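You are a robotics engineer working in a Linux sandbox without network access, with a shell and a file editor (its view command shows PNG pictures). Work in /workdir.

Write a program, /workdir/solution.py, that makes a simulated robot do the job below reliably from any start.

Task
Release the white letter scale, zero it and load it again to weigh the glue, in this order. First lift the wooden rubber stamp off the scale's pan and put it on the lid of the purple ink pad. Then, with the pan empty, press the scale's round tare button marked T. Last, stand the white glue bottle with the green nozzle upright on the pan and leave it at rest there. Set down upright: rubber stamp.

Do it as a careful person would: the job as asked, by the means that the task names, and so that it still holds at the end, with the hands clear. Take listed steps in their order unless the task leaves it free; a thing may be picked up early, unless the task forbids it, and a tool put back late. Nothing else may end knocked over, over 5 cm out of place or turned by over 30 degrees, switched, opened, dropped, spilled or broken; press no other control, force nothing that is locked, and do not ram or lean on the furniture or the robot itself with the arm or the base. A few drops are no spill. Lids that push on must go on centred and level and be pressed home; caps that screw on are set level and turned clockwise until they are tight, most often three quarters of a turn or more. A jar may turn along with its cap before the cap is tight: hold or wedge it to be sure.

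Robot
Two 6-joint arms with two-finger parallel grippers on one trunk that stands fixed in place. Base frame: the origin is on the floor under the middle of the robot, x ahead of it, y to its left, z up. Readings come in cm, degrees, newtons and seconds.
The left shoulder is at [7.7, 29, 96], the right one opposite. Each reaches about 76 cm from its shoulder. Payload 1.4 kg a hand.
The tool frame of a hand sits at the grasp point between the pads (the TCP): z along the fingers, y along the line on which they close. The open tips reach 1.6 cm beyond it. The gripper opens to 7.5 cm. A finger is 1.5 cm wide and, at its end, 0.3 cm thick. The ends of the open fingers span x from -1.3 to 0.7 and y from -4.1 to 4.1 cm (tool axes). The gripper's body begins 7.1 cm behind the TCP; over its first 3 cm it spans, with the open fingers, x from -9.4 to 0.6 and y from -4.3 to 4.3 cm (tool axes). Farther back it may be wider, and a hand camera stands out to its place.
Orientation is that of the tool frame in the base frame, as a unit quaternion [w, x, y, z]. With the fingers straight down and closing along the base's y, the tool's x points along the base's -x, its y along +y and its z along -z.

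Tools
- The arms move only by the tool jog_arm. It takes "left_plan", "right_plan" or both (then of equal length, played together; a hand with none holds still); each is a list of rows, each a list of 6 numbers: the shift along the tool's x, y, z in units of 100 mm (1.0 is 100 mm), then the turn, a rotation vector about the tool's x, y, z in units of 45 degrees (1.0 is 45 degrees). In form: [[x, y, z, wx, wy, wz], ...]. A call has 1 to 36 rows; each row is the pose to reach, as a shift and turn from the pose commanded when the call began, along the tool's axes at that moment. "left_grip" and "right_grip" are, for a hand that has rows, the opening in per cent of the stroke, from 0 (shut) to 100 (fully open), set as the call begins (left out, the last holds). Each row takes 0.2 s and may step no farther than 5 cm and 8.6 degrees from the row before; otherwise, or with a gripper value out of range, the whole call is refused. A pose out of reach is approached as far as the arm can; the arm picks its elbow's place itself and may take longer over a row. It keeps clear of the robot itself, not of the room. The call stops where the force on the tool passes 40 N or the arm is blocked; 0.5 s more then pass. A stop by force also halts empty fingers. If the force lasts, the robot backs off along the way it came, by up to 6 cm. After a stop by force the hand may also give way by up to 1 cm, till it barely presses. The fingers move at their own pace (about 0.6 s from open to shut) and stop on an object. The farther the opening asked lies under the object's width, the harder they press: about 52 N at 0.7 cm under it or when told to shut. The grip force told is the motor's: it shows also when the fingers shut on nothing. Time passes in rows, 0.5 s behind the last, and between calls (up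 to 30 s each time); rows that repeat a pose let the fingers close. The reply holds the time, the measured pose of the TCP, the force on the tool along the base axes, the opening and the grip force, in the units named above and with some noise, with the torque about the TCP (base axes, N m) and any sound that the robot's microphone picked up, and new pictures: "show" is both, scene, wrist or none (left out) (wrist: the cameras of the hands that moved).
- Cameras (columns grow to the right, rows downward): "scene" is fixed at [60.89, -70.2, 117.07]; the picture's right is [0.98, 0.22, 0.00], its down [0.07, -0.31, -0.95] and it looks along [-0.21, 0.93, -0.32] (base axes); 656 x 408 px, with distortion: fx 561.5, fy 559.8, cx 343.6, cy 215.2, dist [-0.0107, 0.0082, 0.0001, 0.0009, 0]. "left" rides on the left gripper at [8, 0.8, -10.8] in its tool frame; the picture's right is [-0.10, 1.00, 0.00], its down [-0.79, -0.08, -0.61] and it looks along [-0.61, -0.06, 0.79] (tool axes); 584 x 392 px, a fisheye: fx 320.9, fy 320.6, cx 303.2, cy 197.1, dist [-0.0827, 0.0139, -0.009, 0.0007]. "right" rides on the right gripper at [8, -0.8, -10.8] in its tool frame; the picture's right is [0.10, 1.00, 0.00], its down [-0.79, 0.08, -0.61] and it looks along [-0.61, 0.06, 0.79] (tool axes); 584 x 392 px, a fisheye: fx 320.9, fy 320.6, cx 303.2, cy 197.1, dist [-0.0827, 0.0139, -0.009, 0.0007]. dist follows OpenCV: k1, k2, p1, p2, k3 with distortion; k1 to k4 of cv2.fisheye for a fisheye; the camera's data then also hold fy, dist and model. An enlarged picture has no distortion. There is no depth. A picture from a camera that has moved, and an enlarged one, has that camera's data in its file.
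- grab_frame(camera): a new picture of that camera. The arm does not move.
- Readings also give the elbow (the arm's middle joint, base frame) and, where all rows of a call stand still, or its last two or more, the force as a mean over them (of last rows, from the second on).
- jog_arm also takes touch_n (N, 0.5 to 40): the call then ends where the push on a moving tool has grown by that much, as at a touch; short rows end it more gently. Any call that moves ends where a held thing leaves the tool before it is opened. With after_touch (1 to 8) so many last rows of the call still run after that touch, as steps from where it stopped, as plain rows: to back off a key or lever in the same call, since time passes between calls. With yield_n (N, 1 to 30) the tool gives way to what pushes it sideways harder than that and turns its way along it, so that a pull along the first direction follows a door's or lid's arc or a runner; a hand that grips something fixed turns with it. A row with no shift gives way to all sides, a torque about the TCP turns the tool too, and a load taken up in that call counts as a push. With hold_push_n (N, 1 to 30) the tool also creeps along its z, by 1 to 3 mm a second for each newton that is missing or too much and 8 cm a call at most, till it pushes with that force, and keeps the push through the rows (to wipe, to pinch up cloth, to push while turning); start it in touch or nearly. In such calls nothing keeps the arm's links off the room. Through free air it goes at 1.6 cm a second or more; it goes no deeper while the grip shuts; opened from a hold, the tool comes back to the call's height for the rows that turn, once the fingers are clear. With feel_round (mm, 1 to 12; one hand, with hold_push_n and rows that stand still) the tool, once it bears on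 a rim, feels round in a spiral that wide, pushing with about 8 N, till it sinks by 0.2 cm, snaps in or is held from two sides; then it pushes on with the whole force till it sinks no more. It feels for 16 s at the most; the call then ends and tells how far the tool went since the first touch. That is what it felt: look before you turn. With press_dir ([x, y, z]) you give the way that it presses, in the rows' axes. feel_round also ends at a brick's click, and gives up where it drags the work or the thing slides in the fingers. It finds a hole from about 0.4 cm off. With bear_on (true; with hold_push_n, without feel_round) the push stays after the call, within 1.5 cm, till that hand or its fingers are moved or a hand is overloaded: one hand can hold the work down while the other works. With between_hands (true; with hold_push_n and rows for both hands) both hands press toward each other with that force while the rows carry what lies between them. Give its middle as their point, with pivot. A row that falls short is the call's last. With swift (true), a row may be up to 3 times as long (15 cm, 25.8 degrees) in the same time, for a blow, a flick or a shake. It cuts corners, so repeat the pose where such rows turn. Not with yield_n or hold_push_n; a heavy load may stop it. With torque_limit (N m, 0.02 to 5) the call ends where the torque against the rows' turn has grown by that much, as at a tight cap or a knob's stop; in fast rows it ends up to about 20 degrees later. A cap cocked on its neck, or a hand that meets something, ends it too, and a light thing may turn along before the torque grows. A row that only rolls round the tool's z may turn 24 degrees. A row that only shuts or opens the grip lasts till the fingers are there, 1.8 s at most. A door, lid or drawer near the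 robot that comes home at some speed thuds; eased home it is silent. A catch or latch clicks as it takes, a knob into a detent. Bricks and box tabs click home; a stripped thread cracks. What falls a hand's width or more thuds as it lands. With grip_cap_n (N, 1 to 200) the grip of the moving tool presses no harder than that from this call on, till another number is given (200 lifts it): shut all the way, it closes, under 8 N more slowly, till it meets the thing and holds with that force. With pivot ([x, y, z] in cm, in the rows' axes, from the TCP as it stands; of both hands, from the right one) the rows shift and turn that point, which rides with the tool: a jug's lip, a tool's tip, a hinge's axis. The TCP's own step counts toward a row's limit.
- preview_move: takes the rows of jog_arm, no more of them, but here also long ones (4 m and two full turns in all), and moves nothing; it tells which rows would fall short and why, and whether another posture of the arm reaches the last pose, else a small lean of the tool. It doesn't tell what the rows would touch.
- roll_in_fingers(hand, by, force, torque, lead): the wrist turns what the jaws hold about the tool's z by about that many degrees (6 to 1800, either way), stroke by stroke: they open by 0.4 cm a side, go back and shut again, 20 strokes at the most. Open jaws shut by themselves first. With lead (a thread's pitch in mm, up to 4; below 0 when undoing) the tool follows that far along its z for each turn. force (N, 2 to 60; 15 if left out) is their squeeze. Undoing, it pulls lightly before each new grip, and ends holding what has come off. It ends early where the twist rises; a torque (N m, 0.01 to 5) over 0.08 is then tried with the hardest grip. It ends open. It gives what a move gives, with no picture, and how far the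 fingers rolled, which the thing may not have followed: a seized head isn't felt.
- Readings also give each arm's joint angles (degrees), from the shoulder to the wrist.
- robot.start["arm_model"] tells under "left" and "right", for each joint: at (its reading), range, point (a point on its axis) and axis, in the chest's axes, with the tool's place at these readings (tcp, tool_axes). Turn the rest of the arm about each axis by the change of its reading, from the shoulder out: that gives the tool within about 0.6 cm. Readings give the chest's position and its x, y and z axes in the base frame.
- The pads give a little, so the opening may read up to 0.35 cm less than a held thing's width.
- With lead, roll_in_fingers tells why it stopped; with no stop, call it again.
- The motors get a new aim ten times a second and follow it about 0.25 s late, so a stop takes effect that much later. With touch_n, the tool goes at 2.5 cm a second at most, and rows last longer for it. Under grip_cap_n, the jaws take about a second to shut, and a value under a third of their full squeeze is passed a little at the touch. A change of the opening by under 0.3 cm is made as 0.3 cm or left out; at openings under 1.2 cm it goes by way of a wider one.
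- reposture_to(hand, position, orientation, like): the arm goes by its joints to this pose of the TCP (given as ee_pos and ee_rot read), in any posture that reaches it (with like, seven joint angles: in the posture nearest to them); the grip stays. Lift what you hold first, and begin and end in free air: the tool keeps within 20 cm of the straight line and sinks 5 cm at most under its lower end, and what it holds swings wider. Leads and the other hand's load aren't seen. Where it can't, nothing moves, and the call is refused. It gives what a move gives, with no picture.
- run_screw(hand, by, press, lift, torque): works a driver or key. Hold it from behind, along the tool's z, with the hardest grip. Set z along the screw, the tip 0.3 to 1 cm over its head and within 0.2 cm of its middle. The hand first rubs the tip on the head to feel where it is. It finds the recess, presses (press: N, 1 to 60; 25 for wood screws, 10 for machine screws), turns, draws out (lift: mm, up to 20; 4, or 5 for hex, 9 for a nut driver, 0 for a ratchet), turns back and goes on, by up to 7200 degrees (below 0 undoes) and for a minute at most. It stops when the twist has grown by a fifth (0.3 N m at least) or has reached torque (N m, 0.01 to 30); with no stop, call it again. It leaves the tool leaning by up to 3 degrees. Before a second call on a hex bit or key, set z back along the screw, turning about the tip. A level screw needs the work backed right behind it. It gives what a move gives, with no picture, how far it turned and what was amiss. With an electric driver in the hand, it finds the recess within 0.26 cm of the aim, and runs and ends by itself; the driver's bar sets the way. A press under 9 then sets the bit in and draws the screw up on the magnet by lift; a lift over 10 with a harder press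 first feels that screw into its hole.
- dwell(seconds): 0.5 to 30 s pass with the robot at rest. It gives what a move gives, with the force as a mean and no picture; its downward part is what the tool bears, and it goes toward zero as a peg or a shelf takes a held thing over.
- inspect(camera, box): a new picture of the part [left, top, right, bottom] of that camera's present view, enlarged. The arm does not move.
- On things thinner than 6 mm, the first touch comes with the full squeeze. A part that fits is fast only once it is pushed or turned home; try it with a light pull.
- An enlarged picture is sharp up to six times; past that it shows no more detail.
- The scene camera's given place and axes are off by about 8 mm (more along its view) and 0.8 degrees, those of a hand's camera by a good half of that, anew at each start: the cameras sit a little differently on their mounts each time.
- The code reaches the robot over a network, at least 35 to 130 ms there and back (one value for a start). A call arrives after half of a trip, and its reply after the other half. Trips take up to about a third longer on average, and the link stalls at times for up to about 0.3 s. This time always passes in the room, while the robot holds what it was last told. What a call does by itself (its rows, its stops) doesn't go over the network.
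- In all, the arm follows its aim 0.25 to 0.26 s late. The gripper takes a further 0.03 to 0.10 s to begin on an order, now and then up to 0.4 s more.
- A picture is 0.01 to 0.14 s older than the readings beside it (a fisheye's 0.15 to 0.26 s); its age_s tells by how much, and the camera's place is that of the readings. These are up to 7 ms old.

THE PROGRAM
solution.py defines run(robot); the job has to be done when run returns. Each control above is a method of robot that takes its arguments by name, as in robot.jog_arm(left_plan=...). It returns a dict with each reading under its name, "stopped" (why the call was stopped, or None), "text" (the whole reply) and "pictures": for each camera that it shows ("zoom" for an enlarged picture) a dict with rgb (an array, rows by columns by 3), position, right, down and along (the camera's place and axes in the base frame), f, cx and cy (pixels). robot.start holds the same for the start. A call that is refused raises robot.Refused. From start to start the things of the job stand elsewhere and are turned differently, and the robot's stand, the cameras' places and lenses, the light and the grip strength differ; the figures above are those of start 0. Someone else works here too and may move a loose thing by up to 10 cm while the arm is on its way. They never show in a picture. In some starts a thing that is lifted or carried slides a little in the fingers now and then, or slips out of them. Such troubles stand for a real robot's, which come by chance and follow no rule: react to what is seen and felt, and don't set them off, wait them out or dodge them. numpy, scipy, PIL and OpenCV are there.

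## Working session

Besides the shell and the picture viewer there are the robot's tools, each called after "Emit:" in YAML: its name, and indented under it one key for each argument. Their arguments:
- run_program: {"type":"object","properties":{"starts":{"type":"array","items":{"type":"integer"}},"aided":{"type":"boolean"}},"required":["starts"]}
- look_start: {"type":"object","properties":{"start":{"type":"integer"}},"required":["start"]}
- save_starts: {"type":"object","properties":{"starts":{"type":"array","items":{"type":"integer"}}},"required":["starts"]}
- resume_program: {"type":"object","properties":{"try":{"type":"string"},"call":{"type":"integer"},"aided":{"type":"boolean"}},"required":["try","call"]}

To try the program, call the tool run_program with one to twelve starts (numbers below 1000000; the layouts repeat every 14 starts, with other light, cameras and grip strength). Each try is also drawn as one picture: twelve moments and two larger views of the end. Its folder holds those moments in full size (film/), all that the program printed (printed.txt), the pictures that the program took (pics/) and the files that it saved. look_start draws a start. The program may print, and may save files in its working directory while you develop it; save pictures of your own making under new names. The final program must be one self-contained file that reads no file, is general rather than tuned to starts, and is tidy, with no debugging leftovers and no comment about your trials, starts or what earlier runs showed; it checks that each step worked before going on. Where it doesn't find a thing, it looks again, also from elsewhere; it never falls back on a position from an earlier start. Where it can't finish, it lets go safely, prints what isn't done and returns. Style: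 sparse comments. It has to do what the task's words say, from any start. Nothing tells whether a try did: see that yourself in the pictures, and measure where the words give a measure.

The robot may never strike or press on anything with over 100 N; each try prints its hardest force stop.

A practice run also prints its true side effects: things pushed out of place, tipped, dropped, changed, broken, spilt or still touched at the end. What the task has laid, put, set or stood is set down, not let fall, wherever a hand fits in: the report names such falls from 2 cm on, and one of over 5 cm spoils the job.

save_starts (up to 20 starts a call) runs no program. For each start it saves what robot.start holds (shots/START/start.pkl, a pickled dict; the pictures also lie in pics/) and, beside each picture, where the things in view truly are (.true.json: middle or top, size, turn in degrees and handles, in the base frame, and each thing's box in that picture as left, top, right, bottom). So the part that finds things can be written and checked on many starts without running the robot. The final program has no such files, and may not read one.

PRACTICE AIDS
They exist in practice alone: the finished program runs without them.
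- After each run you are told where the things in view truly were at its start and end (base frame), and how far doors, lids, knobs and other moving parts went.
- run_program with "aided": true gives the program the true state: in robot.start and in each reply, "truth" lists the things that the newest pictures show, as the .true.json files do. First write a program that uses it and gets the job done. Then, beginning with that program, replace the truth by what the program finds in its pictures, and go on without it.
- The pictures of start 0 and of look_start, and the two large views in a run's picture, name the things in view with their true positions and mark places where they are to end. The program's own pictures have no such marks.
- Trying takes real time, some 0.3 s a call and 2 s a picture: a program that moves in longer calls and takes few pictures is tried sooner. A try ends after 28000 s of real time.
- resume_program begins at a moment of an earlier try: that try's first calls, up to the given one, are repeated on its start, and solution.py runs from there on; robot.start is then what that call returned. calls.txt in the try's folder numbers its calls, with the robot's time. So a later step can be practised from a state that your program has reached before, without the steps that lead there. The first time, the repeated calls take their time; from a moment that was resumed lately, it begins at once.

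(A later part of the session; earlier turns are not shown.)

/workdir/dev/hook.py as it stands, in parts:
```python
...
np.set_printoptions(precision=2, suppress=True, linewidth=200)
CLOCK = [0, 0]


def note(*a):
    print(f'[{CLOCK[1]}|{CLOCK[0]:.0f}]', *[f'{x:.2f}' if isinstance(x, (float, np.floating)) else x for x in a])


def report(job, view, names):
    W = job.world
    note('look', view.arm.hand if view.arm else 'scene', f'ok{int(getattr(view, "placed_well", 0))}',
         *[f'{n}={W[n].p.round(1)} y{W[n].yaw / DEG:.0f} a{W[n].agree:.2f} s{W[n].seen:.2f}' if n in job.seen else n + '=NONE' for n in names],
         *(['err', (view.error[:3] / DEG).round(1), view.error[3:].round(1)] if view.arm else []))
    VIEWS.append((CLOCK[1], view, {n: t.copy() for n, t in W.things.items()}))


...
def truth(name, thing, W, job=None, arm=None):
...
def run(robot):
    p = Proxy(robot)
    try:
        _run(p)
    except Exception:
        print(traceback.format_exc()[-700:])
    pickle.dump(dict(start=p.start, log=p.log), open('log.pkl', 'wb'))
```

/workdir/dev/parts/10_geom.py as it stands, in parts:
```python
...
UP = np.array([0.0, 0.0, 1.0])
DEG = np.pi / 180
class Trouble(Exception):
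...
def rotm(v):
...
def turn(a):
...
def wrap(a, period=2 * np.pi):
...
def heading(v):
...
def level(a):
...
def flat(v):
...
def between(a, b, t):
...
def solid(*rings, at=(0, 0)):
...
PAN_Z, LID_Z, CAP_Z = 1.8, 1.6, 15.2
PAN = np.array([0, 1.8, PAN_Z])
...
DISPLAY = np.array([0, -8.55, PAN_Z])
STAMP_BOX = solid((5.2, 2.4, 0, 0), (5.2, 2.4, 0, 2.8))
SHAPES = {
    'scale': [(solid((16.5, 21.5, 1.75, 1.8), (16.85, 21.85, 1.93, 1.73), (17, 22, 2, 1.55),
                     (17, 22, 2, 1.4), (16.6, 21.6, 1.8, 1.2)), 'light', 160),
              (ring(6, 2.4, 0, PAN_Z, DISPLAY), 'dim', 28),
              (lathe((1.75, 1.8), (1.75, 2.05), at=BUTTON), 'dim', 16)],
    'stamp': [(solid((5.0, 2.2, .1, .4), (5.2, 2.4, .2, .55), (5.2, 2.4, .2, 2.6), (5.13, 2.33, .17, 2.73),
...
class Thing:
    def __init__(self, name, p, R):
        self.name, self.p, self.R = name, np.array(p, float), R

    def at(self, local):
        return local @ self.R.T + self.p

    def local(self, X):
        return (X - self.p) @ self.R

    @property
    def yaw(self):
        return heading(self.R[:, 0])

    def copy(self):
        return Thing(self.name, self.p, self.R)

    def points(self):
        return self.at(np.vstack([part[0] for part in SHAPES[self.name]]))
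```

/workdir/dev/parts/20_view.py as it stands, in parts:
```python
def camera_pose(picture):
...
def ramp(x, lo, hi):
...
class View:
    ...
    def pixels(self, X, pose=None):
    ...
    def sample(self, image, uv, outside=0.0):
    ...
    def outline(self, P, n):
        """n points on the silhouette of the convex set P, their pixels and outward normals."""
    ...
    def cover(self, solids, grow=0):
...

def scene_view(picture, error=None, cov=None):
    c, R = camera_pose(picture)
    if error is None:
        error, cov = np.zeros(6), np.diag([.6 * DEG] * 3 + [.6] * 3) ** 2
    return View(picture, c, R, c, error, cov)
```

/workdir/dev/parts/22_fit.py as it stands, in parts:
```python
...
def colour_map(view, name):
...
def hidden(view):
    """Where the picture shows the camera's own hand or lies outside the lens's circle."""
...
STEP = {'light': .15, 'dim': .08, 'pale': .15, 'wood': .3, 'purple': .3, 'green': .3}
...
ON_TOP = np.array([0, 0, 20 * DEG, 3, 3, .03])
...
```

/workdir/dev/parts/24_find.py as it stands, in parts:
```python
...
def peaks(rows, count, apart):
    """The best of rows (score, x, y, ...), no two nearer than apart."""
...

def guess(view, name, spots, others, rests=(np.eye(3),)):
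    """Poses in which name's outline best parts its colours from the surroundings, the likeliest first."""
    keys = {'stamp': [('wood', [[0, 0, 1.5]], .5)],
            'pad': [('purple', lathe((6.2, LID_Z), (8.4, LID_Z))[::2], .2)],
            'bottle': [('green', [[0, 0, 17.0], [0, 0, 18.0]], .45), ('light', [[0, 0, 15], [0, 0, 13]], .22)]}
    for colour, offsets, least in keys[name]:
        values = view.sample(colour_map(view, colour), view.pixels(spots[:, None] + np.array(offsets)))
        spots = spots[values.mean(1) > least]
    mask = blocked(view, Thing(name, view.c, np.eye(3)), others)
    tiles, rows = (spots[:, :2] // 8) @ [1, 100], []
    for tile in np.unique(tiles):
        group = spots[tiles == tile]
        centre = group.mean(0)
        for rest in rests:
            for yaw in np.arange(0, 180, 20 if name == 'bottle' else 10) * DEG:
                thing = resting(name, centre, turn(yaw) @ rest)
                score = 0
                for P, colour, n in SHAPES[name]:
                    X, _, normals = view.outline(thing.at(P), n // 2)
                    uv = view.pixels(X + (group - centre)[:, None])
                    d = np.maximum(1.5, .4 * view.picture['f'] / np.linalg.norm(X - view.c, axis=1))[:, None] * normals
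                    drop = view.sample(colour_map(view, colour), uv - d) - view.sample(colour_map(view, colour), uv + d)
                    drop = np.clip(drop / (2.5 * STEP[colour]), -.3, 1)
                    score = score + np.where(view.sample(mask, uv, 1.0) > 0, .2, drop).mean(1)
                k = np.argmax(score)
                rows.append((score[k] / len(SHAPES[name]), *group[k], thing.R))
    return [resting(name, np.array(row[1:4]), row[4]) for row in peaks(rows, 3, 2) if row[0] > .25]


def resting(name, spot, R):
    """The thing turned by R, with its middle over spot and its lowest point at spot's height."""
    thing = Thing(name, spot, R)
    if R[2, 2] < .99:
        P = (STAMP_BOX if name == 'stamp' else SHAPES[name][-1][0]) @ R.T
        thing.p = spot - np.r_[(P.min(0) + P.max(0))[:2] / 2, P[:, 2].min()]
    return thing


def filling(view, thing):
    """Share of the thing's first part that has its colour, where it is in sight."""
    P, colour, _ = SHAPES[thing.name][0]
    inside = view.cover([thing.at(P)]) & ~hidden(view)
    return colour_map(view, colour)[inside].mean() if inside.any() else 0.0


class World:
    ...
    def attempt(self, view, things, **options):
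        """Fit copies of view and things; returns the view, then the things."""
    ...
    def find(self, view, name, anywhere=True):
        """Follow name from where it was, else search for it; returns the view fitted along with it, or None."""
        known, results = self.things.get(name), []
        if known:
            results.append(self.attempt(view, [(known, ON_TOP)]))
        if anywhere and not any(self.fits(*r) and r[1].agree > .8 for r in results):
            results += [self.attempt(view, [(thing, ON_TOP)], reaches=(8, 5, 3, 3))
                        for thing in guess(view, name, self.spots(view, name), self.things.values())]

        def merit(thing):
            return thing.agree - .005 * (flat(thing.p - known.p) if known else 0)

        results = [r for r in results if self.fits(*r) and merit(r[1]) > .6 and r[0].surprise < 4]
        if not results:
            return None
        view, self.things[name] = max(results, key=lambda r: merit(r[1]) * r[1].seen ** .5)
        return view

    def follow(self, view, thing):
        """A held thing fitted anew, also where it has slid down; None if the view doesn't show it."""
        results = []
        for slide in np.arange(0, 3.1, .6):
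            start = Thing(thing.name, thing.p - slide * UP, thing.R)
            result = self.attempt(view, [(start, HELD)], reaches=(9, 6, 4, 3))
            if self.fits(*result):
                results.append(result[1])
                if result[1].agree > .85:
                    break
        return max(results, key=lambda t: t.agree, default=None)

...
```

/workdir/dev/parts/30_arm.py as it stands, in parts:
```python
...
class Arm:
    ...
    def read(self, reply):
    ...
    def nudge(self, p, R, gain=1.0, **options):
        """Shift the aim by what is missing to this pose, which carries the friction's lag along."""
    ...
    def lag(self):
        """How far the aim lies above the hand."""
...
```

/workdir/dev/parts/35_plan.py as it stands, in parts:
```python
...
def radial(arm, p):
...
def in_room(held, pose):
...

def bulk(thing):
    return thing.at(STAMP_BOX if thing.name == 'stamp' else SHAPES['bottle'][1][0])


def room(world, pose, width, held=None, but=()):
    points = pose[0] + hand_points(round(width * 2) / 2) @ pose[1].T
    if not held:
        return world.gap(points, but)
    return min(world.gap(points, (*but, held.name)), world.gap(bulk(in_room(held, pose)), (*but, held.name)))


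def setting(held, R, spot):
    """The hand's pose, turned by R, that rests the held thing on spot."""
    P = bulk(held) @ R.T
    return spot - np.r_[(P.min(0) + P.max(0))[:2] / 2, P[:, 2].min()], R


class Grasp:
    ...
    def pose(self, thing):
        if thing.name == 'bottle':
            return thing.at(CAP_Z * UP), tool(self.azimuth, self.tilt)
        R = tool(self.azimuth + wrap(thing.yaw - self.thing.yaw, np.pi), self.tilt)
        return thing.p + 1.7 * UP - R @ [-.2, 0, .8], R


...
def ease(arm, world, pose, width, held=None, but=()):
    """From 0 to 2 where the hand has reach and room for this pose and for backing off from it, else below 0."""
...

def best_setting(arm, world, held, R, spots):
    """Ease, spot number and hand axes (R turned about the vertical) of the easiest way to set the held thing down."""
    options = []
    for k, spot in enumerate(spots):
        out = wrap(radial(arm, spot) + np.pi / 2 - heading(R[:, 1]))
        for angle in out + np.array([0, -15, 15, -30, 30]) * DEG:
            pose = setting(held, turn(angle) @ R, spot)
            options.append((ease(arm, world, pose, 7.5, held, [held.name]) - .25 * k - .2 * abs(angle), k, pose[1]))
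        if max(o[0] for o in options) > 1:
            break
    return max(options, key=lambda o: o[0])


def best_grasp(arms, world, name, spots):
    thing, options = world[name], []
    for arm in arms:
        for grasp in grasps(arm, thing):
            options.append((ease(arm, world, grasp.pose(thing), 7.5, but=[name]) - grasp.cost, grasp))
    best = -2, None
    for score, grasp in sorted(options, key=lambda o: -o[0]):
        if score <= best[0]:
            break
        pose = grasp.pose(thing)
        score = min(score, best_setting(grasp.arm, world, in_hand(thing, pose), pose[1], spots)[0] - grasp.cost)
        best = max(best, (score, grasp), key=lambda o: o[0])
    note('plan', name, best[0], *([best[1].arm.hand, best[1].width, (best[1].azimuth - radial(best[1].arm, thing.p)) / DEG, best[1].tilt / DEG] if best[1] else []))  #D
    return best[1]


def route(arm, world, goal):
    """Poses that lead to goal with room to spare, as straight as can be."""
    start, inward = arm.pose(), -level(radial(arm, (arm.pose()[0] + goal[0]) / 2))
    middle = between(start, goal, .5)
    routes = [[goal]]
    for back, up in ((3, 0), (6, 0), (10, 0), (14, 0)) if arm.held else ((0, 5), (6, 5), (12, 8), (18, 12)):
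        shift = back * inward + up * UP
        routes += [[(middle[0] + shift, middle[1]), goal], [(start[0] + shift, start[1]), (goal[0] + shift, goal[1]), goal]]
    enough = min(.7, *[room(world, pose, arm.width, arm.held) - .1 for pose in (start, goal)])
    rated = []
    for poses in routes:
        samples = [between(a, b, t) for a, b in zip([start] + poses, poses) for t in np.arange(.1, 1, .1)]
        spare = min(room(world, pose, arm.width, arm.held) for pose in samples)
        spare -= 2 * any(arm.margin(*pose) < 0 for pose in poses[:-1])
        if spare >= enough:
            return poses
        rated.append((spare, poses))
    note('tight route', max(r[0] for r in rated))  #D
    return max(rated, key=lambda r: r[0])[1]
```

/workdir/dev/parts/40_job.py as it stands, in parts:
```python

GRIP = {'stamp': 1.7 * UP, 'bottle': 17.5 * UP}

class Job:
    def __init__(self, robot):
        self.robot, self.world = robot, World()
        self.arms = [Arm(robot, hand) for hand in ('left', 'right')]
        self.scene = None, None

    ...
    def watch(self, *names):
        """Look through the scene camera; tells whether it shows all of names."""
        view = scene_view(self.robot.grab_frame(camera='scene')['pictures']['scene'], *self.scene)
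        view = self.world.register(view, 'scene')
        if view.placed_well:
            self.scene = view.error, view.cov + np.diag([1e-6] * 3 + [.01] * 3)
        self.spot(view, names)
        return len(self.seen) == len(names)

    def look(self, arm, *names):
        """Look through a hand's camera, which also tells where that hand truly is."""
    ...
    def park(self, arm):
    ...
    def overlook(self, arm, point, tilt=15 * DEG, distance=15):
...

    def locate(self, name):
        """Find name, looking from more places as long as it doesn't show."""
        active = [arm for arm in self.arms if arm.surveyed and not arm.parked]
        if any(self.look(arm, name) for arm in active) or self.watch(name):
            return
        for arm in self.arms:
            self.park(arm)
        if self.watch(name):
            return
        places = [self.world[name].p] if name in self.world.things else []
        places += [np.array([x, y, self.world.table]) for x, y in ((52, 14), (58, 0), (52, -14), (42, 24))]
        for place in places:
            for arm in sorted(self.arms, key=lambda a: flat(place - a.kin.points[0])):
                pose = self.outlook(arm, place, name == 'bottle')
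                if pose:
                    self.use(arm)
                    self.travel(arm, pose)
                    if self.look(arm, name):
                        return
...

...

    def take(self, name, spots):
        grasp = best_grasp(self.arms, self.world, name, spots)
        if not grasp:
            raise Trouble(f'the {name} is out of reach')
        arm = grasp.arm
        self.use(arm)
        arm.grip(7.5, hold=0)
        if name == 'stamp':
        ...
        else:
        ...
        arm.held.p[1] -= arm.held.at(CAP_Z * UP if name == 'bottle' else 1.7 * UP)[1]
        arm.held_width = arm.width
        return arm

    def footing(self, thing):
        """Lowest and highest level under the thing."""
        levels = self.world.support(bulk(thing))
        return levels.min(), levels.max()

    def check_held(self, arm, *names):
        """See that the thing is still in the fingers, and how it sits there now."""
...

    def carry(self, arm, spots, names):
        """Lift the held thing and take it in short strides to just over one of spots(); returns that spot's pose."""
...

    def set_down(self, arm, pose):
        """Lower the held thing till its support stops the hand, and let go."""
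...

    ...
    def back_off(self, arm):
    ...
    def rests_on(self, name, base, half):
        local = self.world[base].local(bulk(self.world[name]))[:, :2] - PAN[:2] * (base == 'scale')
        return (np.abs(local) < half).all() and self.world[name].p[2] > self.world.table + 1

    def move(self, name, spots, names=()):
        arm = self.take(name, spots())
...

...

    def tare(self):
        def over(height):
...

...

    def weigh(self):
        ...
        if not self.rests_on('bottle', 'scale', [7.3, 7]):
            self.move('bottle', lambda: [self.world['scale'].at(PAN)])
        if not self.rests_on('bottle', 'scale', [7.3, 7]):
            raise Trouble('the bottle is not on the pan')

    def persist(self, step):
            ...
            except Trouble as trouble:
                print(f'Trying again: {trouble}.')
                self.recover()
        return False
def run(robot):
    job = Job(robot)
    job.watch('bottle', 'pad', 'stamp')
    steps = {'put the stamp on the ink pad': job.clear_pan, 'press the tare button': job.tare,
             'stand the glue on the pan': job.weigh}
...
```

View /workdir/dev/a.png

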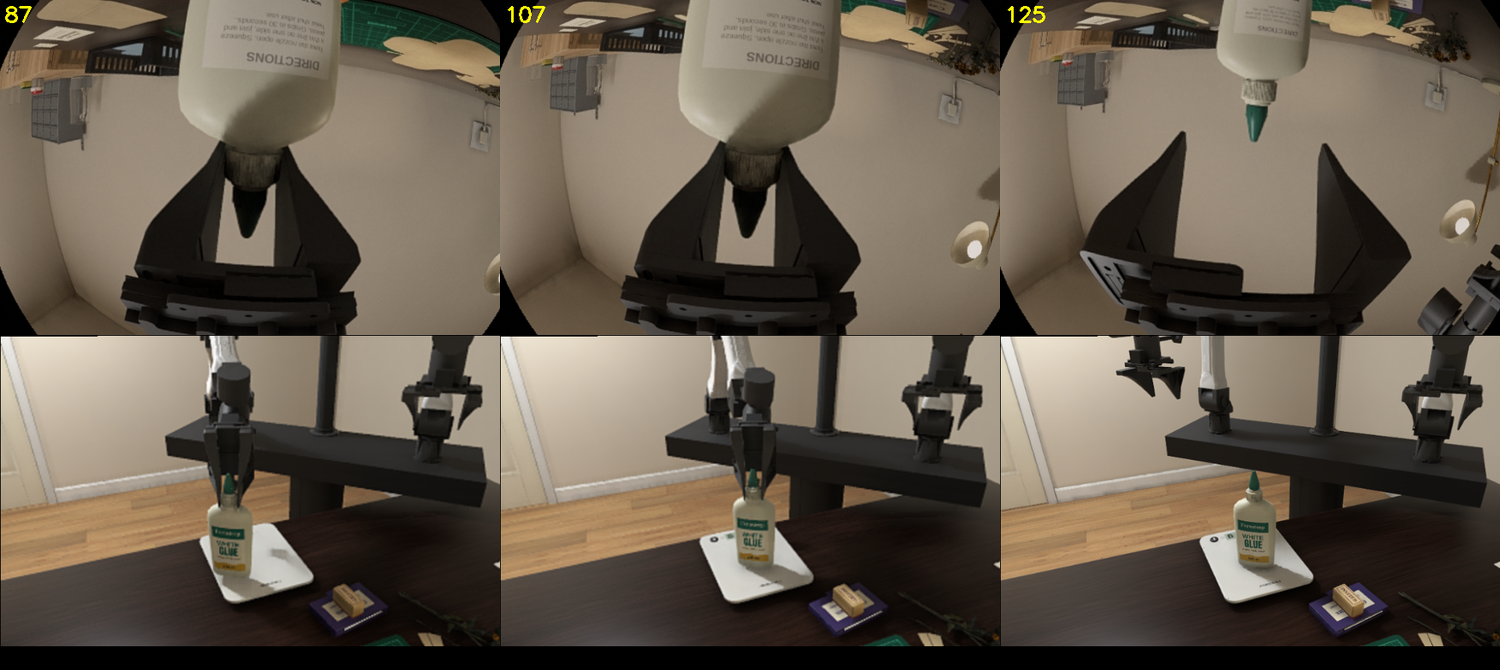

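```bash
cd /workdir/dev
python - <<'EOF'
f='parts/10_geom.py';s=open(f).read()
s=s.replace("STAMP_BOX = solid((5.2, 2.4, 0, 0), (5.2, 2.4, 0, 2.8))\n","WOOD = np.array([0, 0, 1.6])\nSTAMP_BOX = solid((5.2, 2.4, 0, 0), (5.2, 2.4, 0, 2.8))\nRUBBER = solid((4.9, 2.1, 0, 0), (4.9, 2.1, 0, .4))\n")
s=s.replace('''    def copy(self):''','''    @property
    def upright(self):
        return self.R[2, 2] > .95

    def copy(self):''')
s=s.replace('''for part in SHAPES[self.name]]))
''','''for part in SHAPES[self.name]]))

    def bulk(self):
        return self.at(STAMP_BOX if self.name == 'stamp' else SHAPES['bottle'][1][0])
''')
open(f,'w').write(s)

f='parts/24_find.py';s=open(f).read()
s=s.replace("def guess(view, name, spots, others, rests=(np.eye(3),)):","def guess(view, name, spots, others):")
a=s.index("        for rest in rests:");b=s.index("def filling")
s=s[:a]+'''        for yaw in np.arange(0, 180, 20 if name == 'bottle' else 10) * DEG:
            thing = Thing(name, centre, turn(yaw))
            score = 0
            for P, colour, n in SHAPES[name]:
                X, _, normals = view.outline(thing.at(P), n // 2)
                uv = view.pixels(X + (group - centre)[:, None])
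                d = np.maximum(1.5, .4 * view.picture['f'] / np.linalg.norm(X - view.c, axis=1))[:, None] * normals
                drop = view.sample(colour_map(view, colour), uv - d) - view.sample(colour_map(view, colour), uv + d)
                drop = np.clip(drop / (2.5 * STEP[colour]), -.3, 1)
                score = score + np.where(view.sample(mask, uv, 1.0) > 0, .2, drop).mean(1)
            k = np.argmax(score)
            rows.append((score[k] / len(SHAPES[name]), *group[k], thing.R))
    return [Thing(name, row[1:4], row[4]) for row in peaks(rows, 3, 2) if row[0] > .25]


def rubber_turn(view, stamp):
    """The turn about the stamp's length that brings its red rubber to where the picture shows it."""
    red, scores = colour_map(view, 'red'), []
    turns = [rotm([k * np.pi / 2, 0, 0]) for k in range(4)]
    for T in turns:
        trial = Thing('stamp', stamp.at(WOOD - T @ WOOD), stamp.R @ T)
        region = view.cover([trial.at(RUBBER)], 1) & ~hidden(view)
        if trial.local(view.c)[2] > .4:
            region &= ~view.cover([trial.points()])
        scores.append((red[region] - .25).sum() * (np.linalg.norm(trial.p - view.c) / view.picture['f']) ** 2)
    note('rubber', np.array(scores))  #D
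    return turns[np.argmax([max(scores[0], 0) + .08, *scores[1:]])]


'''+s[b:]
s=s.replace('''        view, self.things[name] = max(results, key=lambda r: merit(r[1]) * r[1].seen ** .5)
        return view
''','''        view, thing = max(results, key=lambda r: merit(r[1]) * r[1].seen ** .5)
        if name == 'stamp' and view.arm:
            T = rubber_turn(view, thing)
            if T[2, 2] < 1:
                turned = Thing(name, thing.at(WOOD - T @ WOOD), thing.R @ T)
                turned.p[2] += thing.bulk()[:, 2].min() - turned.bulk()[:, 2].min()
                view, thing = self.attempt(view, [(turned, ON_TOP)])
        self.things[name] = thing
        return view
''')
s=s.replace('''        results = []
        for slide in''','''        if thing.name == 'bottle':  # between the fingers the nozzle is in deep shade
            view.maps['green'] = np.maximum(colour_map(view, 'green'), ramp(colour_map(view, 'dim'), .7, .9))
        results = []
        for slide in''')
open(f,'w').write(s)

f='parts/35_plan.py';s=open(f).read()
a=s.index('def bulk');b=s.index('def room');s=s[:a]+s[b:]
s=s.replace("bulk(in_room(held, pose))","in_room(held, pose).bulk()").replace("bulk(held)","held.bulk()")
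a=s.index("    start, inward =");b=s.index("    enough =")
s=s[:a]+'''    start = arm.pose()
    middle = between(start, goal, .5)
    if arm.held:
        shifts = [d * level(heading(goal[0] - start[0]) + np.pi / 2) for d in (3, -3, 6, -6, 10, -10, 14, -14)]
    else:
        shifts = [up * UP - back * level(radial(arm, middle[0])) for back, up in ((0, 5), (6, 5), (12, 8), (18, 12))]
    routes = [[goal]]
    for shift in shifts:
        routes += [[(middle[0] + shift, middle[1]), goal],
                   [(start[0] + shift, start[1]), (goal[0] + shift, goal[1]), goal]]
'''+s[b:]
open(f,'w').write(s)

f='parts/40_job.py';s=open(f).read()
s=s.replace("bulk(thing)","thing.bulk()").replace("bulk(self.world[name])","self.world[name].bulk()")
s=s.replace('''        view = scene_view(self.robot.grab_frame(camera='scene')['pictures']['scene'], *self.scene)
''','''        error, cov = self.scene or (np.zeros(6), np.diag([.6 * DEG] * 3 + [2 if self.world.things else .6] * 3) ** 2)
        view = scene_view(self.robot.grab_frame(camera='scene')['pictures']['scene'], error, cov)
''').replace("self.scene = None, None","self.scene = None")
s=s.replace('''    def locate(self, name):''','''    def survey(self):
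        """Find the scale, and the other things if they show."""
        self.watch('bottle', 'pad', 'stamp')
        if not self.world.things:
            for arm in self.arms:
                self.park(arm)
            self.watch('bottle', 'pad', 'stamp')
        for y in (0, -10, 10):
            for arm in reversed(self.arms):
                if not self.world.things:
                    arm.move(self.overlook(arm, np.array([48, y, 77]), distance=22))
                    self.look(arm)
                    self.park(arm)
        if not self.world.things:
            raise Trouble('the scale is not to be seen')

    def locate(self, name):''')
a=s.index("    def carry(self");b=s.index("    def set_down")
s=s[:a]+'''    def carry(self, arm, spot_now, names):
        """Lift the held thing and take it in short strides to just over spot_now(); returns the pose to rest it."""
        name, R, planned = arm.held.name, arm.pose()[1], None
        for _ in range(45):
            spot, here = spot_now(), arm.pose()
            if planned is None or flat(spot - planned) > 2:
                planned, (score, R_end) = spot, best_setting(arm, self.world, arm.held, R, spot)
                if score < -2:
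                    raise Trouble(f'the place for the {name} is out of reach')
            goal = setting(arm.held, R_end, np.r_[spot[:2], self.world.table + PAN_Z + 1.3])
            way, p = goal[0] - here[0], here[0]
            note('carry', way, 'lag', arm.lag(), arm.force, arm.width, truth(name, in_room(arm.held, here), self.world))  #D
            if way[2] < .5 and flat(way) < .7:
                self.watch()
                if flat(spot_now() - spot) < 1.5:
                    return setting(arm.held, R_end, spot)
            elif way[2] < .5:
                via = route(arm, self.world, goal)[0]
                p, R = between((p, R), via, min(1, STRIDE[name] / max(flat(via[0] - p), .1)))
            if arm.nudge(np.r_[p[:2], here[0][2] + .9 * way[2]], R, step=1.2) and arm.width > 1:
                raise Trouble(f'the {name} has caught on something')
            self.check_held(arm, *names)
        raise Trouble(f'the {name} cannot be brought there')

'''+s[b:]
s=s.replace("GRIP = {","STRIDE = {'stamp': 4.5, 'bottle': 2.5}\nGRIP = {")
s=s.replace('''    def take(self, name, spots):
        grasp = best_grasp(self.arms, self.world, name, spots)
        if not grasp:
            raise Trouble(f'the {name} is out of reach')
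        arm = grasp.arm
''','''    def take(self, grasp):
        arm, name = grasp.arm, grasp.thing.name
''').replace("        arm.held_width = arm.width\n        return arm\n","        arm.held_width = arm.width\n")
a=s.index("    def move(self");b=s.index("    def tare")
s=s[:a]+'''    def move(self, name, spot_now, names=()):
        """Put the thing on spot_now(); tells whether there was a way to."""
        grasp = best_grasp(self.arms, self.world, name, spot_now())
        if grasp:
            self.take(grasp)
            self.set_down(grasp.arm, self.carry(grasp.arm, spot_now, names))
            self.back_off(grasp.arm)
            self.locate(name)
        return bool(grasp)

    def clear_pan(self):
        if not self.world.things:
            self.survey()
        for name in ('pad', 'bottle', 'stamp'):
            if name not in self.world.things or self.troubled:
                self.locate(name)
        if self.rests_on('stamp', 'pad', [5.5, 3.6]):
            return
        if not self.move('stamp', lambda: self.world['pad'].at(LID_Z * UP), ['pad']):
            for offset in ([0, 0, 0], [-4, 3, 0], [-4, -3, 0]):
                spot = self.world['scale'].at(PAN + offset)
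                if flat(spot - self.world['stamp'].p) > 2 and self.move('stamp', lambda: spot):
                    break
        if not self.rests_on('stamp', 'pad', [5.5, 3.6]):
            raise Trouble('the stamp is not on the lid yet')

'''+s[b:]
s=s.replace("            if name not in self.world.things or self.troubled:\n","            if name not in self.world.things or name == 'stamp':\n")
s=s.replace('''            self.move('bottle', lambda: [self.world['scale'].at(PAN)])
''','''            self.move('bottle', lambda: self.world['scale'].at(PAN))
            for arm in self.arms:
                self.park(arm)
            self.watch('bottle')
''')
s=s.replace("        return (np.abs(local) < half).all() and self.world[name].p[2] > self.world.table + 1","        return (np.abs(local) < half).all() and self.world[name].upright and self.world[name].p[2] > self.world.table + 1")
s=s.replace("    job.watch('bottle', 'pad', 'stamp')\n    steps","    steps")
s=s.replace("print(f'Trying again: {trouble}.')","print(f'Trying again: {trouble}.')\n                note('TROUBLE', trouble)  #D")
open(f,'w').write(s)

f='parts/35_plan.py';s=open(f).read()
a=s.index('def best_setting');b=s.index('def best_grasp')
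s=s[:a]+'''def best_setting(arm, world, held, R, spot):
    """Ease and hand axes (R turned about the vertical) of the easiest way to set the held thing on spot."""
    options = []
    for angle in wrap(radial(arm, spot) + np.pi / 2 - heading(R[:, 1])) + np.array([0, -15, 15, -30, 30]) * DEG:
        pose = setting(held, turn(angle) @ R, spot)
        options.append((ease(arm, world, pose, 7.5, held, [held.name]) - .2 * abs(angle), pose[1]))
    return max(options, key=lambda o: o[0])


'''+s[b:].replace("spots","spot")
s=s.replace("return thing.p + 1.7 * UP - R @ [-.2, 0, .8], R","return thing.at(WOOD) + .1 * UP - R @ [-.2, 0, .8], R")
s=s.replace("(best[1].azimuth - radial(best[1].arm, thing.p)) / DEG","wrap(best[1].azimuth - radial(best[1].arm, thing.p)) / DEG")
open(f,'w').write(s)
f='parts/20_view.py';s=open(f).read()
s=s.replace('''def scene_view(picture, error=None, cov=None):
    c, R = camera_pose(picture)
    if error is None:
        error, cov = np.zeros(6), np.diag([.6 * DEG] * 3 + [.6] * 3) ** 2
''','''def scene_view(picture, error, cov):
    c, R = camera_pose(picture)
''')
open(f,'w').write(s)
s=open('hook.py').read()
s=s.replace("for x in a])\n","for x in a], file=NOTES)\n",1).replace("CLOCK = [0, 0]","CLOCK = [0, 0]\nimport io\nNOTES = io.StringIO()")
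s=s.replace("    pickle.dump(","    open('notes.txt', 'w').write(NOTES.getvalue())\n    pickle.dump(")
s=s.replace("""*(['err', (view.error[:3] / DEG).round(1), view.error[3:].round(1)] if view.arm else []))""","""*([f'e{np.linalg.norm(view.error[:3]) / DEG:.1f}'] if view.arm else []))""")
open('hook.py','w').write(s)
s=open('off.py').read()
s+='''
_sv=scene_view
def scene_view(p,e=None,c=None): return _sv(p,np.zeros(6),np.diag([.6*DEG]*3+[.6]*3)**2) if e is None else _sv(p,e,c)
'''
open('off.py','w').write(s)
EOF
sh build.sh
```

```text
1364 ../solution.py
```

Emit:
run_program:
  starts: [4,6,9]

```text
start 4: the program ran to its end; ended at 197 s after 195 calls; force stops 0; side effects: none; picture: runs/008_start4/film.png
truly, at the start (base frame, cm): rubber stamp middle [60.0, -6.4, 79.2], turned 95.0 degrees; ink pad middle [59.4, 11.5, 76.6], turned -38.0 degrees; letter scale tare button middle [53.0, -18.4, 77.9], slid to -0.0 (shut 0.0, open 0.2); glue bottle middle [70.0, 3.7, 84.2], turned 135.0 degrees; letter scale pan top [56.4, -7.2, 77.8], turned -45.0 degrees; left table drawer middle [33.0, 21.7, 66.4], slid to 0.0 (shut 0.0, open 31.0); letter scale middle [55.2, -8.5, 76.9], turned -45.0 degrees; ink pad lid middle [59.5, 11.6, 77.4], turned to -0.0 degrees (shut 0.0, open 125.0); glue nozzle middle [70.0, 3.7, 93.5], turned to 0.0 degrees (shut 0.0, open 180.0); letter middle [39.6, 46.7, 76.0], its own corners [[28.8, 42.0, 76.0], [36.9, 35.3, 76.0], [50.3, 51.4, 76.0], [42.3, 58.1, 76.0]], 100% lying open; long thin paper wedge middle [65.6, 25.9, 76.0], its own corners [[60.8, 24.5, 76.0], [61.5, 23.2, 76.0], [70.2, 27.9, 76.0], [69.8, 28.2, 76.0]], 100% lying open; long wide paper wedge middle [66.0, 27.3, 76.0], its own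 corners [[60.7, 26.5, 76.1], [60.7, 24.6, 76.0], [71.3, 29.1, 76.1], [60.7, 26.5, 76.1]], 100% lying open
truly, at the end (base frame, cm): rubber stamp middle [59.2, 11.5, 78.9], turned 128.0 degrees; ink pad middle [59.4, 11.5, 76.6], turned -38.0 degrees; letter scale tare button middle [53.0, -18.5, 77.9], slid to -0.0 (shut 0.0, open 0.2); glue bottle middle [70.0, 3.7, 84.2], turned 135.0 degrees; letter scale pan top [56.4, -7.2, 77.8], turned -45.0 degrees; letter middle [39.6, 46.7, 76.0], its own corners [[28.8, 42.0, 76.0], [36.9, 35.3, 76.0], [50.3, 51.4, 76.0], [42.3, 58.1, 76.0]], 100% lying open; left table drawer middle [33.0, 21.7, 66.4], slid to 0.0 (shut 0.0, open 31.0); chrysanthemum spray middle [59.4, 34.8, 78.2], turned -45.0 degrees; letter scale middle [55.1, -8.5, 76.9], turned -45.0 degrees; ink pad lid middle [59.5, 11.6, 77.4], turned to -0.0 degrees (shut 0.0, open 125.0); long wide paper wedge middle [66.0, 27.3, 76.0], its own corners [[60.7, 26.5, 76.1], [60.7, 24.6, 76.0], [71.3, 29.1, 76.1], [60.7, 26.5, 76.1]], 100% lying open
truly, parts that move: letter scale tare button slides from 0 (shut) to 2 (open) mm: -0 at the start, -0 to 2 on the way, -0 at the end; left table drawer slides from 0 (shut) to 310 (open) mm: 0 at the start, 0 to 0 on the way, 0 at the end; ink pad lid turns from 0 (shut) to 125 (open) degrees: -0 at the start, -0 to -0 on the way, -0 at the end; glue nozzle turns from 0 (shut) to 180 (open) degrees: 0 at the start, 0 to 0 on the way, 0 at the end; right table drawer slides from 0 (shut) to 310 (open) mm: 0 at the start, 0 to 0 on the way, 0 at the end
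Trying again: the stamp has moved.
Trying again: the bottle is not where it was.
Trying again: the bottle is not where it was.
Trying again: the bottle is not where it was.
Trying again: the bottle is not where it was.
Trying again: the bottle is not where it was.
Trying again: the bottle is not where it was.
Trying again: the bottle is not where it was.
Trying again: the bottle is not where it was.
Not done: stand the glue on the pan.

start 6: the program ran to its end; ended at 169 s after 161 calls; force stops 0; side effects: none; picture: runs/008_start6/film.png
truly, at the start (base frame, cm): rubber stamp middle [61.4, -2.1, 79.2], turned 114.0 degrees; ink pad middle [60.6, 15.1, 76.6], turned 121.0 degrees; letter scale tare button middle [49.4, -14.9, 77.9], slid to -0.0 (shut 0.0, open 0.2); glue bottle middle [67.0, 3.9, 84.2], turned -153.0 degrees; letter scale pan top [52.9, -3.7, 77.8], turned -45.0 degrees; letter scale middle [51.6, -4.9, 76.9], turned -45.0 degrees; left table drawer middle [29.5, 25.2, 66.4], slid to 0.0 (shut 0.0, open 31.0); glue nozzle middle [67.0, 3.9, 93.5], turned to 0.0 degrees (shut 0.0, open 180.0); ink pad lid middle [60.5, 15.0, 77.4], turned to -0.0 degrees (shut 0.0, open 125.0)
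truly, at the end (base frame, cm): rubber stamp middle [61.1, 15.1, 78.9], turned 134.0 degrees; ink pad middle [60.6, 15.1, 76.6], turned 121.0 degrees; letter scale tare button middle [49.4, -14.9, 77.9], slid to -0.0 (shut 0.0, open 0.2); glue bottle middle [53.6, -2.8, 86.0], turned -153.0 degrees; letter scale pan top [52.9, -3.7, 77.8], turned -45.0 degrees; letter middle [36.0, 50.2, 76.0], its own corners [[25.3, 45.5, 76.0], [33.3, 38.8, 76.0], [46.8, 54.9, 76.0], [38.8, 61.6, 76.0]], 100% lying open; left table drawer middle [29.5, 25.2, 66.4], slid to 0.0 (shut 0.0, open 31.0); glue nozzle middle [53.6, -2.8, 95.3], turned to 0.0 degrees (shut 0.0, open 180.0); chrysanthemum spray middle [55.9, 38.3, 78.2], turned -45.0 degrees; letter scale middle [51.6, -4.9, 76.9], turned -45.0 degrees; long wide paper wedge middle [62.5, 30.9, 76.0], its own corners [[57.1, 30.0, 76.1], [57.2, 28.1, 76.0], [67.7, 32.6, 76.1], [57.1, 30.0, 76.1]], 100% lying open; long thin paper wedge middle [62.0, 29.5, 76.0], its own corners [[57.3, 28.0, 76.0], [57.9, 26.7, 76.0], [66.7, 31.5, 76.0], [66.3, 31.7, 76.0]], 100% lying open; paper strip middle [61.5, 35.5, 76.0], its own corners [[58.9, 35.3, 76.0], [63.7, 34.3, 76.0], [64.1, 36.0, 76.0], [59.2, 36.5, 76.0]], 100% lying open
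truly, parts that move: letter scale tare button slides from 0 (shut) to 2 (open) mm: -0 at the start, -0 to 2 on the way, -0 at the end; left table drawer slides from 0 (shut) to 310 (open) mm: 0 at the start, 0 to 0 on the way, 0 at the end; glue nozzle turns from 0 (shut) to 180 (open) degrees: 0 at the start, 0 to 0 on the way, 0 at the end; ink pad lid turns from 0 (shut) to 125 (open) degrees: -0 at the start, -0 to -0 on the way, -0 at the end; right table drawer slides from 0 (shut) to 310 (open) mm: 0 at the start, 0 to 0 on the way, 0 at the end
Trying again: the stamp is not on the lid yet.
Done.

start 9: the program ran to its end; ended at 47 s after 37 calls; force stops 0; side effects: none; picture: runs/008_start9/film.png
truly, at the start (base frame, cm): rubber stamp middle [60.5, -1.7, 79.2], turned -90.0 degrees; ink pad middle [59.2, 14.9, 76.6], turned 42.0 degrees; letter scale tare button middle [49.4, -14.9, 77.9], slid to -0.0 (shut 0.0, open 0.2); glue bottle middle [64.8, 5.3, 84.2], turned -143.0 degrees; letter scale pan top [52.9, -3.7, 77.8], turned -45.0 degrees; letter scale middle [51.6, -4.9, 76.9], turned -45.0 degrees; left table drawer middle [29.5, 25.2, 66.4], slid to 0.0 (shut 0.0, open 31.0); ink pad lid middle [59.1, 15.0, 77.4], turned to -0.0 degrees (shut 0.0, open 125.0); glue nozzle middle [64.8, 5.3, 93.5], turned to 0.0 degrees (shut 0.0, open 180.0); long thin paper wedge middle [62.0, 29.5, 76.0], its own corners [[57.3, 28.0, 76.0], [57.9, 26.7, 76.0], [66.7, 31.5, 76.0], [66.3, 31.7, 76.0]], 100% lying open; long wide paper wedge middle [62.5, 30.9, 76.0], its own corners [[57.1, 30.0, 76.1], [57.2, 28.1, 76.0], [67.7, 32.6, 76.1], [57.1, 30.0, 76.1]], 100% lying open; letter middle [36.0, 50.2, 76.0], its own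 corners [[25.3, 45.5, 76.0], [33.3, 38.8, 76.0], [46.8, 54.9, 76.0], [38.8, 61.6, 76.0]], 100% lying open; paper scrap middle [62.7, 33.4, 76.0], its own corners [[61.9, 33.1, 76.0], [62.0, 31.9, 76.0], [63.4, 34.1, 76.0], [63.4, 34.2, 76.0]], 100% lying open; paper strip middle [61.5, 35.5, 76.0], its own corners [[58.9, 35.3, 76.0], [63.7, 34.3, 76.0], [64.1, 36.0, 76.0], [59.2, 36.5, 76.0]], 100% lying open; paper strip middle [63.4, 32.9, 76.0], its own corners [[61.4, 30.9, 76.0], [61.4, 30.9, 76.0], [65.1, 34.6, 76.0], [63.4, 33.9, 76.0]], 100% lying open
truly, at the end (base frame, cm): rubber stamp middle [60.5, -1.7, 79.2], turned -90.0 degrees; ink pad middle [59.2, 14.9, 76.6], turned 42.0 degrees; letter scale tare button middle [49.4, -14.9, 77.9], slid to -0.0 (shut 0.0, open 0.2); glue bottle middle [64.8, 5.3, 84.2], turned -143.0 degrees; letter scale pan top [52.9, -3.7, 77.8], turned -45.0 degrees; letter middle [36.0, 50.2, 76.0], its own corners [[25.3, 45.5, 76.0], [33.3, 38.8, 76.0], [46.8, 54.9, 76.0], [38.8, 61.6, 76.0]], 100% lying open; left table drawer middle [29.5, 25.2, 66.4], slid to 0.0 (shut 0.0, open 31.0); chrysanthemum spray middle [55.9, 38.3, 78.2], turned -45.0 degrees; long wide paper wedge middle [62.5, 30.9, 76.0], its own corners [[57.1, 30.0, 76.1], [57.2, 28.1, 76.0], [67.7, 32.6, 76.1], [57.1, 30.0, 76.1]], 100% lying open; long thin paper wedge middle [62.0, 29.5, 76.0], its own corners [[57.3, 28.0, 76.0], [57.9, 26.7, 76.0], [66.7, 31.5, 76.0], [66.3, 31.7, 76.0]], 100% lying open; paper strip middle [61.5, 35.5, 76.0], its own corners [[58.9, 35.3, 76.0], [63.7, 34.3, 76.0], [64.1, 36.0, 76.0], [59.2, 36.5, 76.0]], 100% lying open; ink pad lid middle [59.1, 15.0, 77.4], turned to -0.0 degrees (shut 0.0, open 125.0);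 paper scrap middle [62.7, 33.4, 76.0], its own corners [[61.9, 33.1, 76.0], [62.0, 31.9, 76.0], [63.4, 34.1, 76.0], [63.4, 34.2, 76.0]], 100% lying open; letter scale middle [51.6, -4.9, 76.9], turned -45.0 degrees; paper strip middle [63.4, 32.9, 76.0], its own corners [[61.4, 30.9, 76.0], [61.4, 30.9, 76.0], [65.1, 34.6, 76.0], [63.4, 33.9, 76.0]], 100% lying open; chrysanthemum spray middle [59.3, 37.8, 78.0], turned -45.0 degrees
truly, parts that move: letter scale tare button slides from 0 (shut) to 2 (open) mm: -0 at the start, -0 to -0 on the way, -0 at the end; left table drawer slides from 0 (shut) to 310 (open) mm: 0 at the start, 0 to 0 on the way, 0 at the end; ink pad lid turns from 0 (shut) to 125 (open) degrees: -0 at the start, -0 to -0 on the way, -0 at the end; glue nozzle turns from 0 (shut) to 180 (open) degrees: 0 at the start, 0 to 0 on the way, 0 at the end; right table drawer slides from 0 (shut) to 310 (open) mm: 0 at the start, 0 to 0 on the way, 0 at the end
Trying again: the hand did not get to the stamp.
Trying again: the stamp is not where it was.
Trying again: the stamp has moved.
Trying again: the stamp is not on the lid yet.
Trying again: the stamp is not on the lid yet.
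Trying again: the stamp is not on the lid yet.
Trying again: the stamp is not on the lid yet.
Trying again: the stamp is not on the lid yet.
Not done: put the stamp on the ink pad; press the tare button; stand the glue on the pan.
```

```bash
cd /workdir; echo S9; head -32 runs/008_start9/notes.txt | cut -c1-150; echo S4; grep -n -A12 -m1 "plan bottle" runs/008_start4/notes.txt | cut -c1-130; echo S6; grep -E "plan|TROUBLE|tight|closed|rubber|held" runs/008_start6/notes.txt | cut -c1-110 | awk 'NR<12 || NR%4==0'
```

```text
S9
[1|0] look scene ok1 bottle=[63.6  6.4 75.7] y33 a0.74 s0.86 pad=[58.4 15.8 75.7] y41 a1.00 s0.59 stamp=[59.7 -0.7 77.5] y90 a1.00 s1.00
[2|0] look scene ok1 stamp=[59.7 -0.7 77.5] y90 a1.00 s1.00
[2|0] plan stamp 0.82 right 2.40 51.63 55.00
[6|7] look right ok1 e2.8
[9|8] tips right [ 0.12  0.3  -0.57] 0.00 [0.49 0.44]
[9|8] look right ok1 e2.9
[12|12] rubber [-0.01 -0.78 -1.12 -0.46]
[12|12] look right ok1 stamp=[59.5 -0.9 77.5] y88 a0.84 s1.00 e3.6
[16|16] TROUBLE the hand did not get to the stamp
[19|20] rubber [-0.24 -0.96 -1.26 -0.49]
[19|20] look right ok1 stamp=[59.6 -0.7 77.5] y88 a0.80 s1.00 e4.2
[19|20] plan stamp 0.93 right 2.40 59.77 55.00
[22|22] rubber [-0.   -0.46 -1.05 -0.68]
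[22|22] look right ok1 stamp=[60.  -0.4 77.5] y83 a0.80 s1.00 e5.2
[25|26] look right ok1 stamp=NONE e4.4
[25|26] TROUBLE the stamp is not where it was
[28|30] rubber [-0.25 -0.51 -1.28 -0.69]
[28|30] look right ok1 stamp=[59.8 -1.  77.5] y81 a0.63 s1.00 e3.7
[28|30] plan stamp 1.32 right 2.40 52.40 55.00
[31|32] rubber [-0.8  -0.26 -1.51 -3.09]
[31|32] look right ok1 stamp=[79.3 19.5 75.7] y4 a0.74 s1.00 e3.9
[31|32] TROUBLE the stamp has moved
[32|32] rubber [-0.8  -0.32 -1.53 -3.17]
[32|32] look right ok1 stamp=[79.5 19.8 75.7] y-0 a0.77 s1.00 e3.8
[32|32] plan stamp -2
[32|32] plan stamp -2
[32|32] plan stamp -2
[32|32] plan stamp -2
[32|32] TROUBLE the stamp is not on the lid yet
[33|32] rubber [-0.76 -0.36 -1.48 -3.14]
[33|32] look right ok1 stamp=[79.5 19.9 75.7] y-3 a0.74 s1.00 e3.8
[33|32] plan stamp -2
S4
69:[85|81] plan bottle 1.73 left 2.85 0.00 72.00
70-[88|86] look left ok1 e2.4
71-[91|87] tips left [ 0.44  0.33 -0.64] 0.00 [0.57 0.6 ]
72-[91|87] look left ok1 e2.4
73-[94|90] look left ok1 bottle=[70.   3.5 75.1] y140 a0.88 s0.93 e2.5
74-[97|94] look left ok0 bottle=[69.9  3.9 75.1] y139 a0.88 s0.65 e2.5
75-[100|97] look left ok0 bottle=NONE e2.5
76-[100|97] TROUBLE the bottle is not where it was
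77-[103|101] look left ok0 bottle=[70.   3.8 75.1] y139 a0.90 s0.71 e2.5
78-[103|101] plan bottle 1.73 left 2.85 0.00 72.00
79-[106|103] look left ok1 bottle=[70.1  3.5 75.1] y140 a0.92 s0.94 e2.8
80-[109|106] look left ok0 bottle=[69.8  3.5 75.1] y139 a0.87 s0.68 e2.6
81-[113|110] look left ok0 bottle=NONE e2.6
S6
[2|0] plan stamp -2
[2|0] plan stamp 1.64 right 5.20 -2.37 38.00
[12|12] rubber [ 0.16 -2.07 -2.   -0.27]
[17|17] rubber [ 0.45 -1.98 -1.35 -0.13]
[20|20] rubber [ 0.73 -2.26 -1.19 -0.02]
[23|23] closed 5.11 [0.04 0.07 0.1 ] lag -0.57 [ 0.2 -0.7  0.7]
[25|24] held [ 0.05 -0.01  0.05] [-0.11  0.72  0.09] 0.91 0.66
[27|26] held [ 0.05 -0.01  0.05] [-0.12  0.81  0.14] 0.93 0.66
[29|27] held [ 0.04 -0.04  0.05] [-0.63  1.05 -0.19] 0.98 0.66
[31|28] held [ 0.06 -0.02  0.03] [-0.43  0.99 -0.17] 0.96 0.66
[33|30] held [ 0.06 -0.01  0.  ] [-0.13  1.09 -0.06] 0.93 0.66
[43|42] rubber [ 0.22 -1.91 -1.91 -0.25]
[57|56] rubber [-0.11 -0.57 -1.77 -0.58]
[68|66] held unseen
[76|73] held unseen
[93|91] rubber [-0.03 -0.55 -1.59 -0.55]
[131|140] held [0.   0.   0.07] [-0.05  0.27  0.23] 0.80 0.50
[139|146] held [0.   0.01 0.04] [0.2  0.16 0.21] 0.82 0.51
[147|152] held [-0.    0.    0.05] [-1.89 -0.26 -0.58] 0.83 0.42
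```

```bash
cd /workdir; ls; ls dev dev/parts runs; wc -l dev/parts/*; cat dev/build.sh
```

```text
dev
pics
runs
shots
solution.py
start0
dev:
a.png
b.png
base.py
build.sh
c.png
e1.py
e2.py
e3.py
hook.py
keep.pkl
keep2.pkl
m0.png
m1.png
m2.png
m3.png
mont.py
off.py
parts
t1.py
t10.py
t11.py
t12.py
t13.py
t14.py
t15.py
t16.py
t17.py
t18.py
t2.py
t3.py
t4.py
t5.py
t6.py
t7.py
t8.py
t9.py
table.py
vis.py

dev/parts:
10_geom.py
20_view.py
22_fit.py
24_find.py
30_arm.py
35_plan.py
40_job.py

runs:
002_start0
003_start1
004_start10
004_start11
004_start12
004_start2
004_start4
004_start5
004_start8
004_start9
005_start0
006_start1
007_start1
008_start4
008_start6
008_start9
  143 dev/parts/10_geom.py
  111 dev/parts/20_view.py
  152 dev/parts/22_fit.py
  240 dev/parts/24_find.py
  214 dev/parts/30_arm.py
  126 dev/parts/35_plan.py
  322 dev/parts/40_job.py
 1308 total
cd /workdir/dev
if [ "$1" = final ]; then cat parts/*.py | grep -v '#D$' > ../solution.py; else cat parts/*.py hook.py > ../solution.py; fi
python -m py_compile ../solution.py && wc -l ../solution.py; rm -rf ../__pycache__
```

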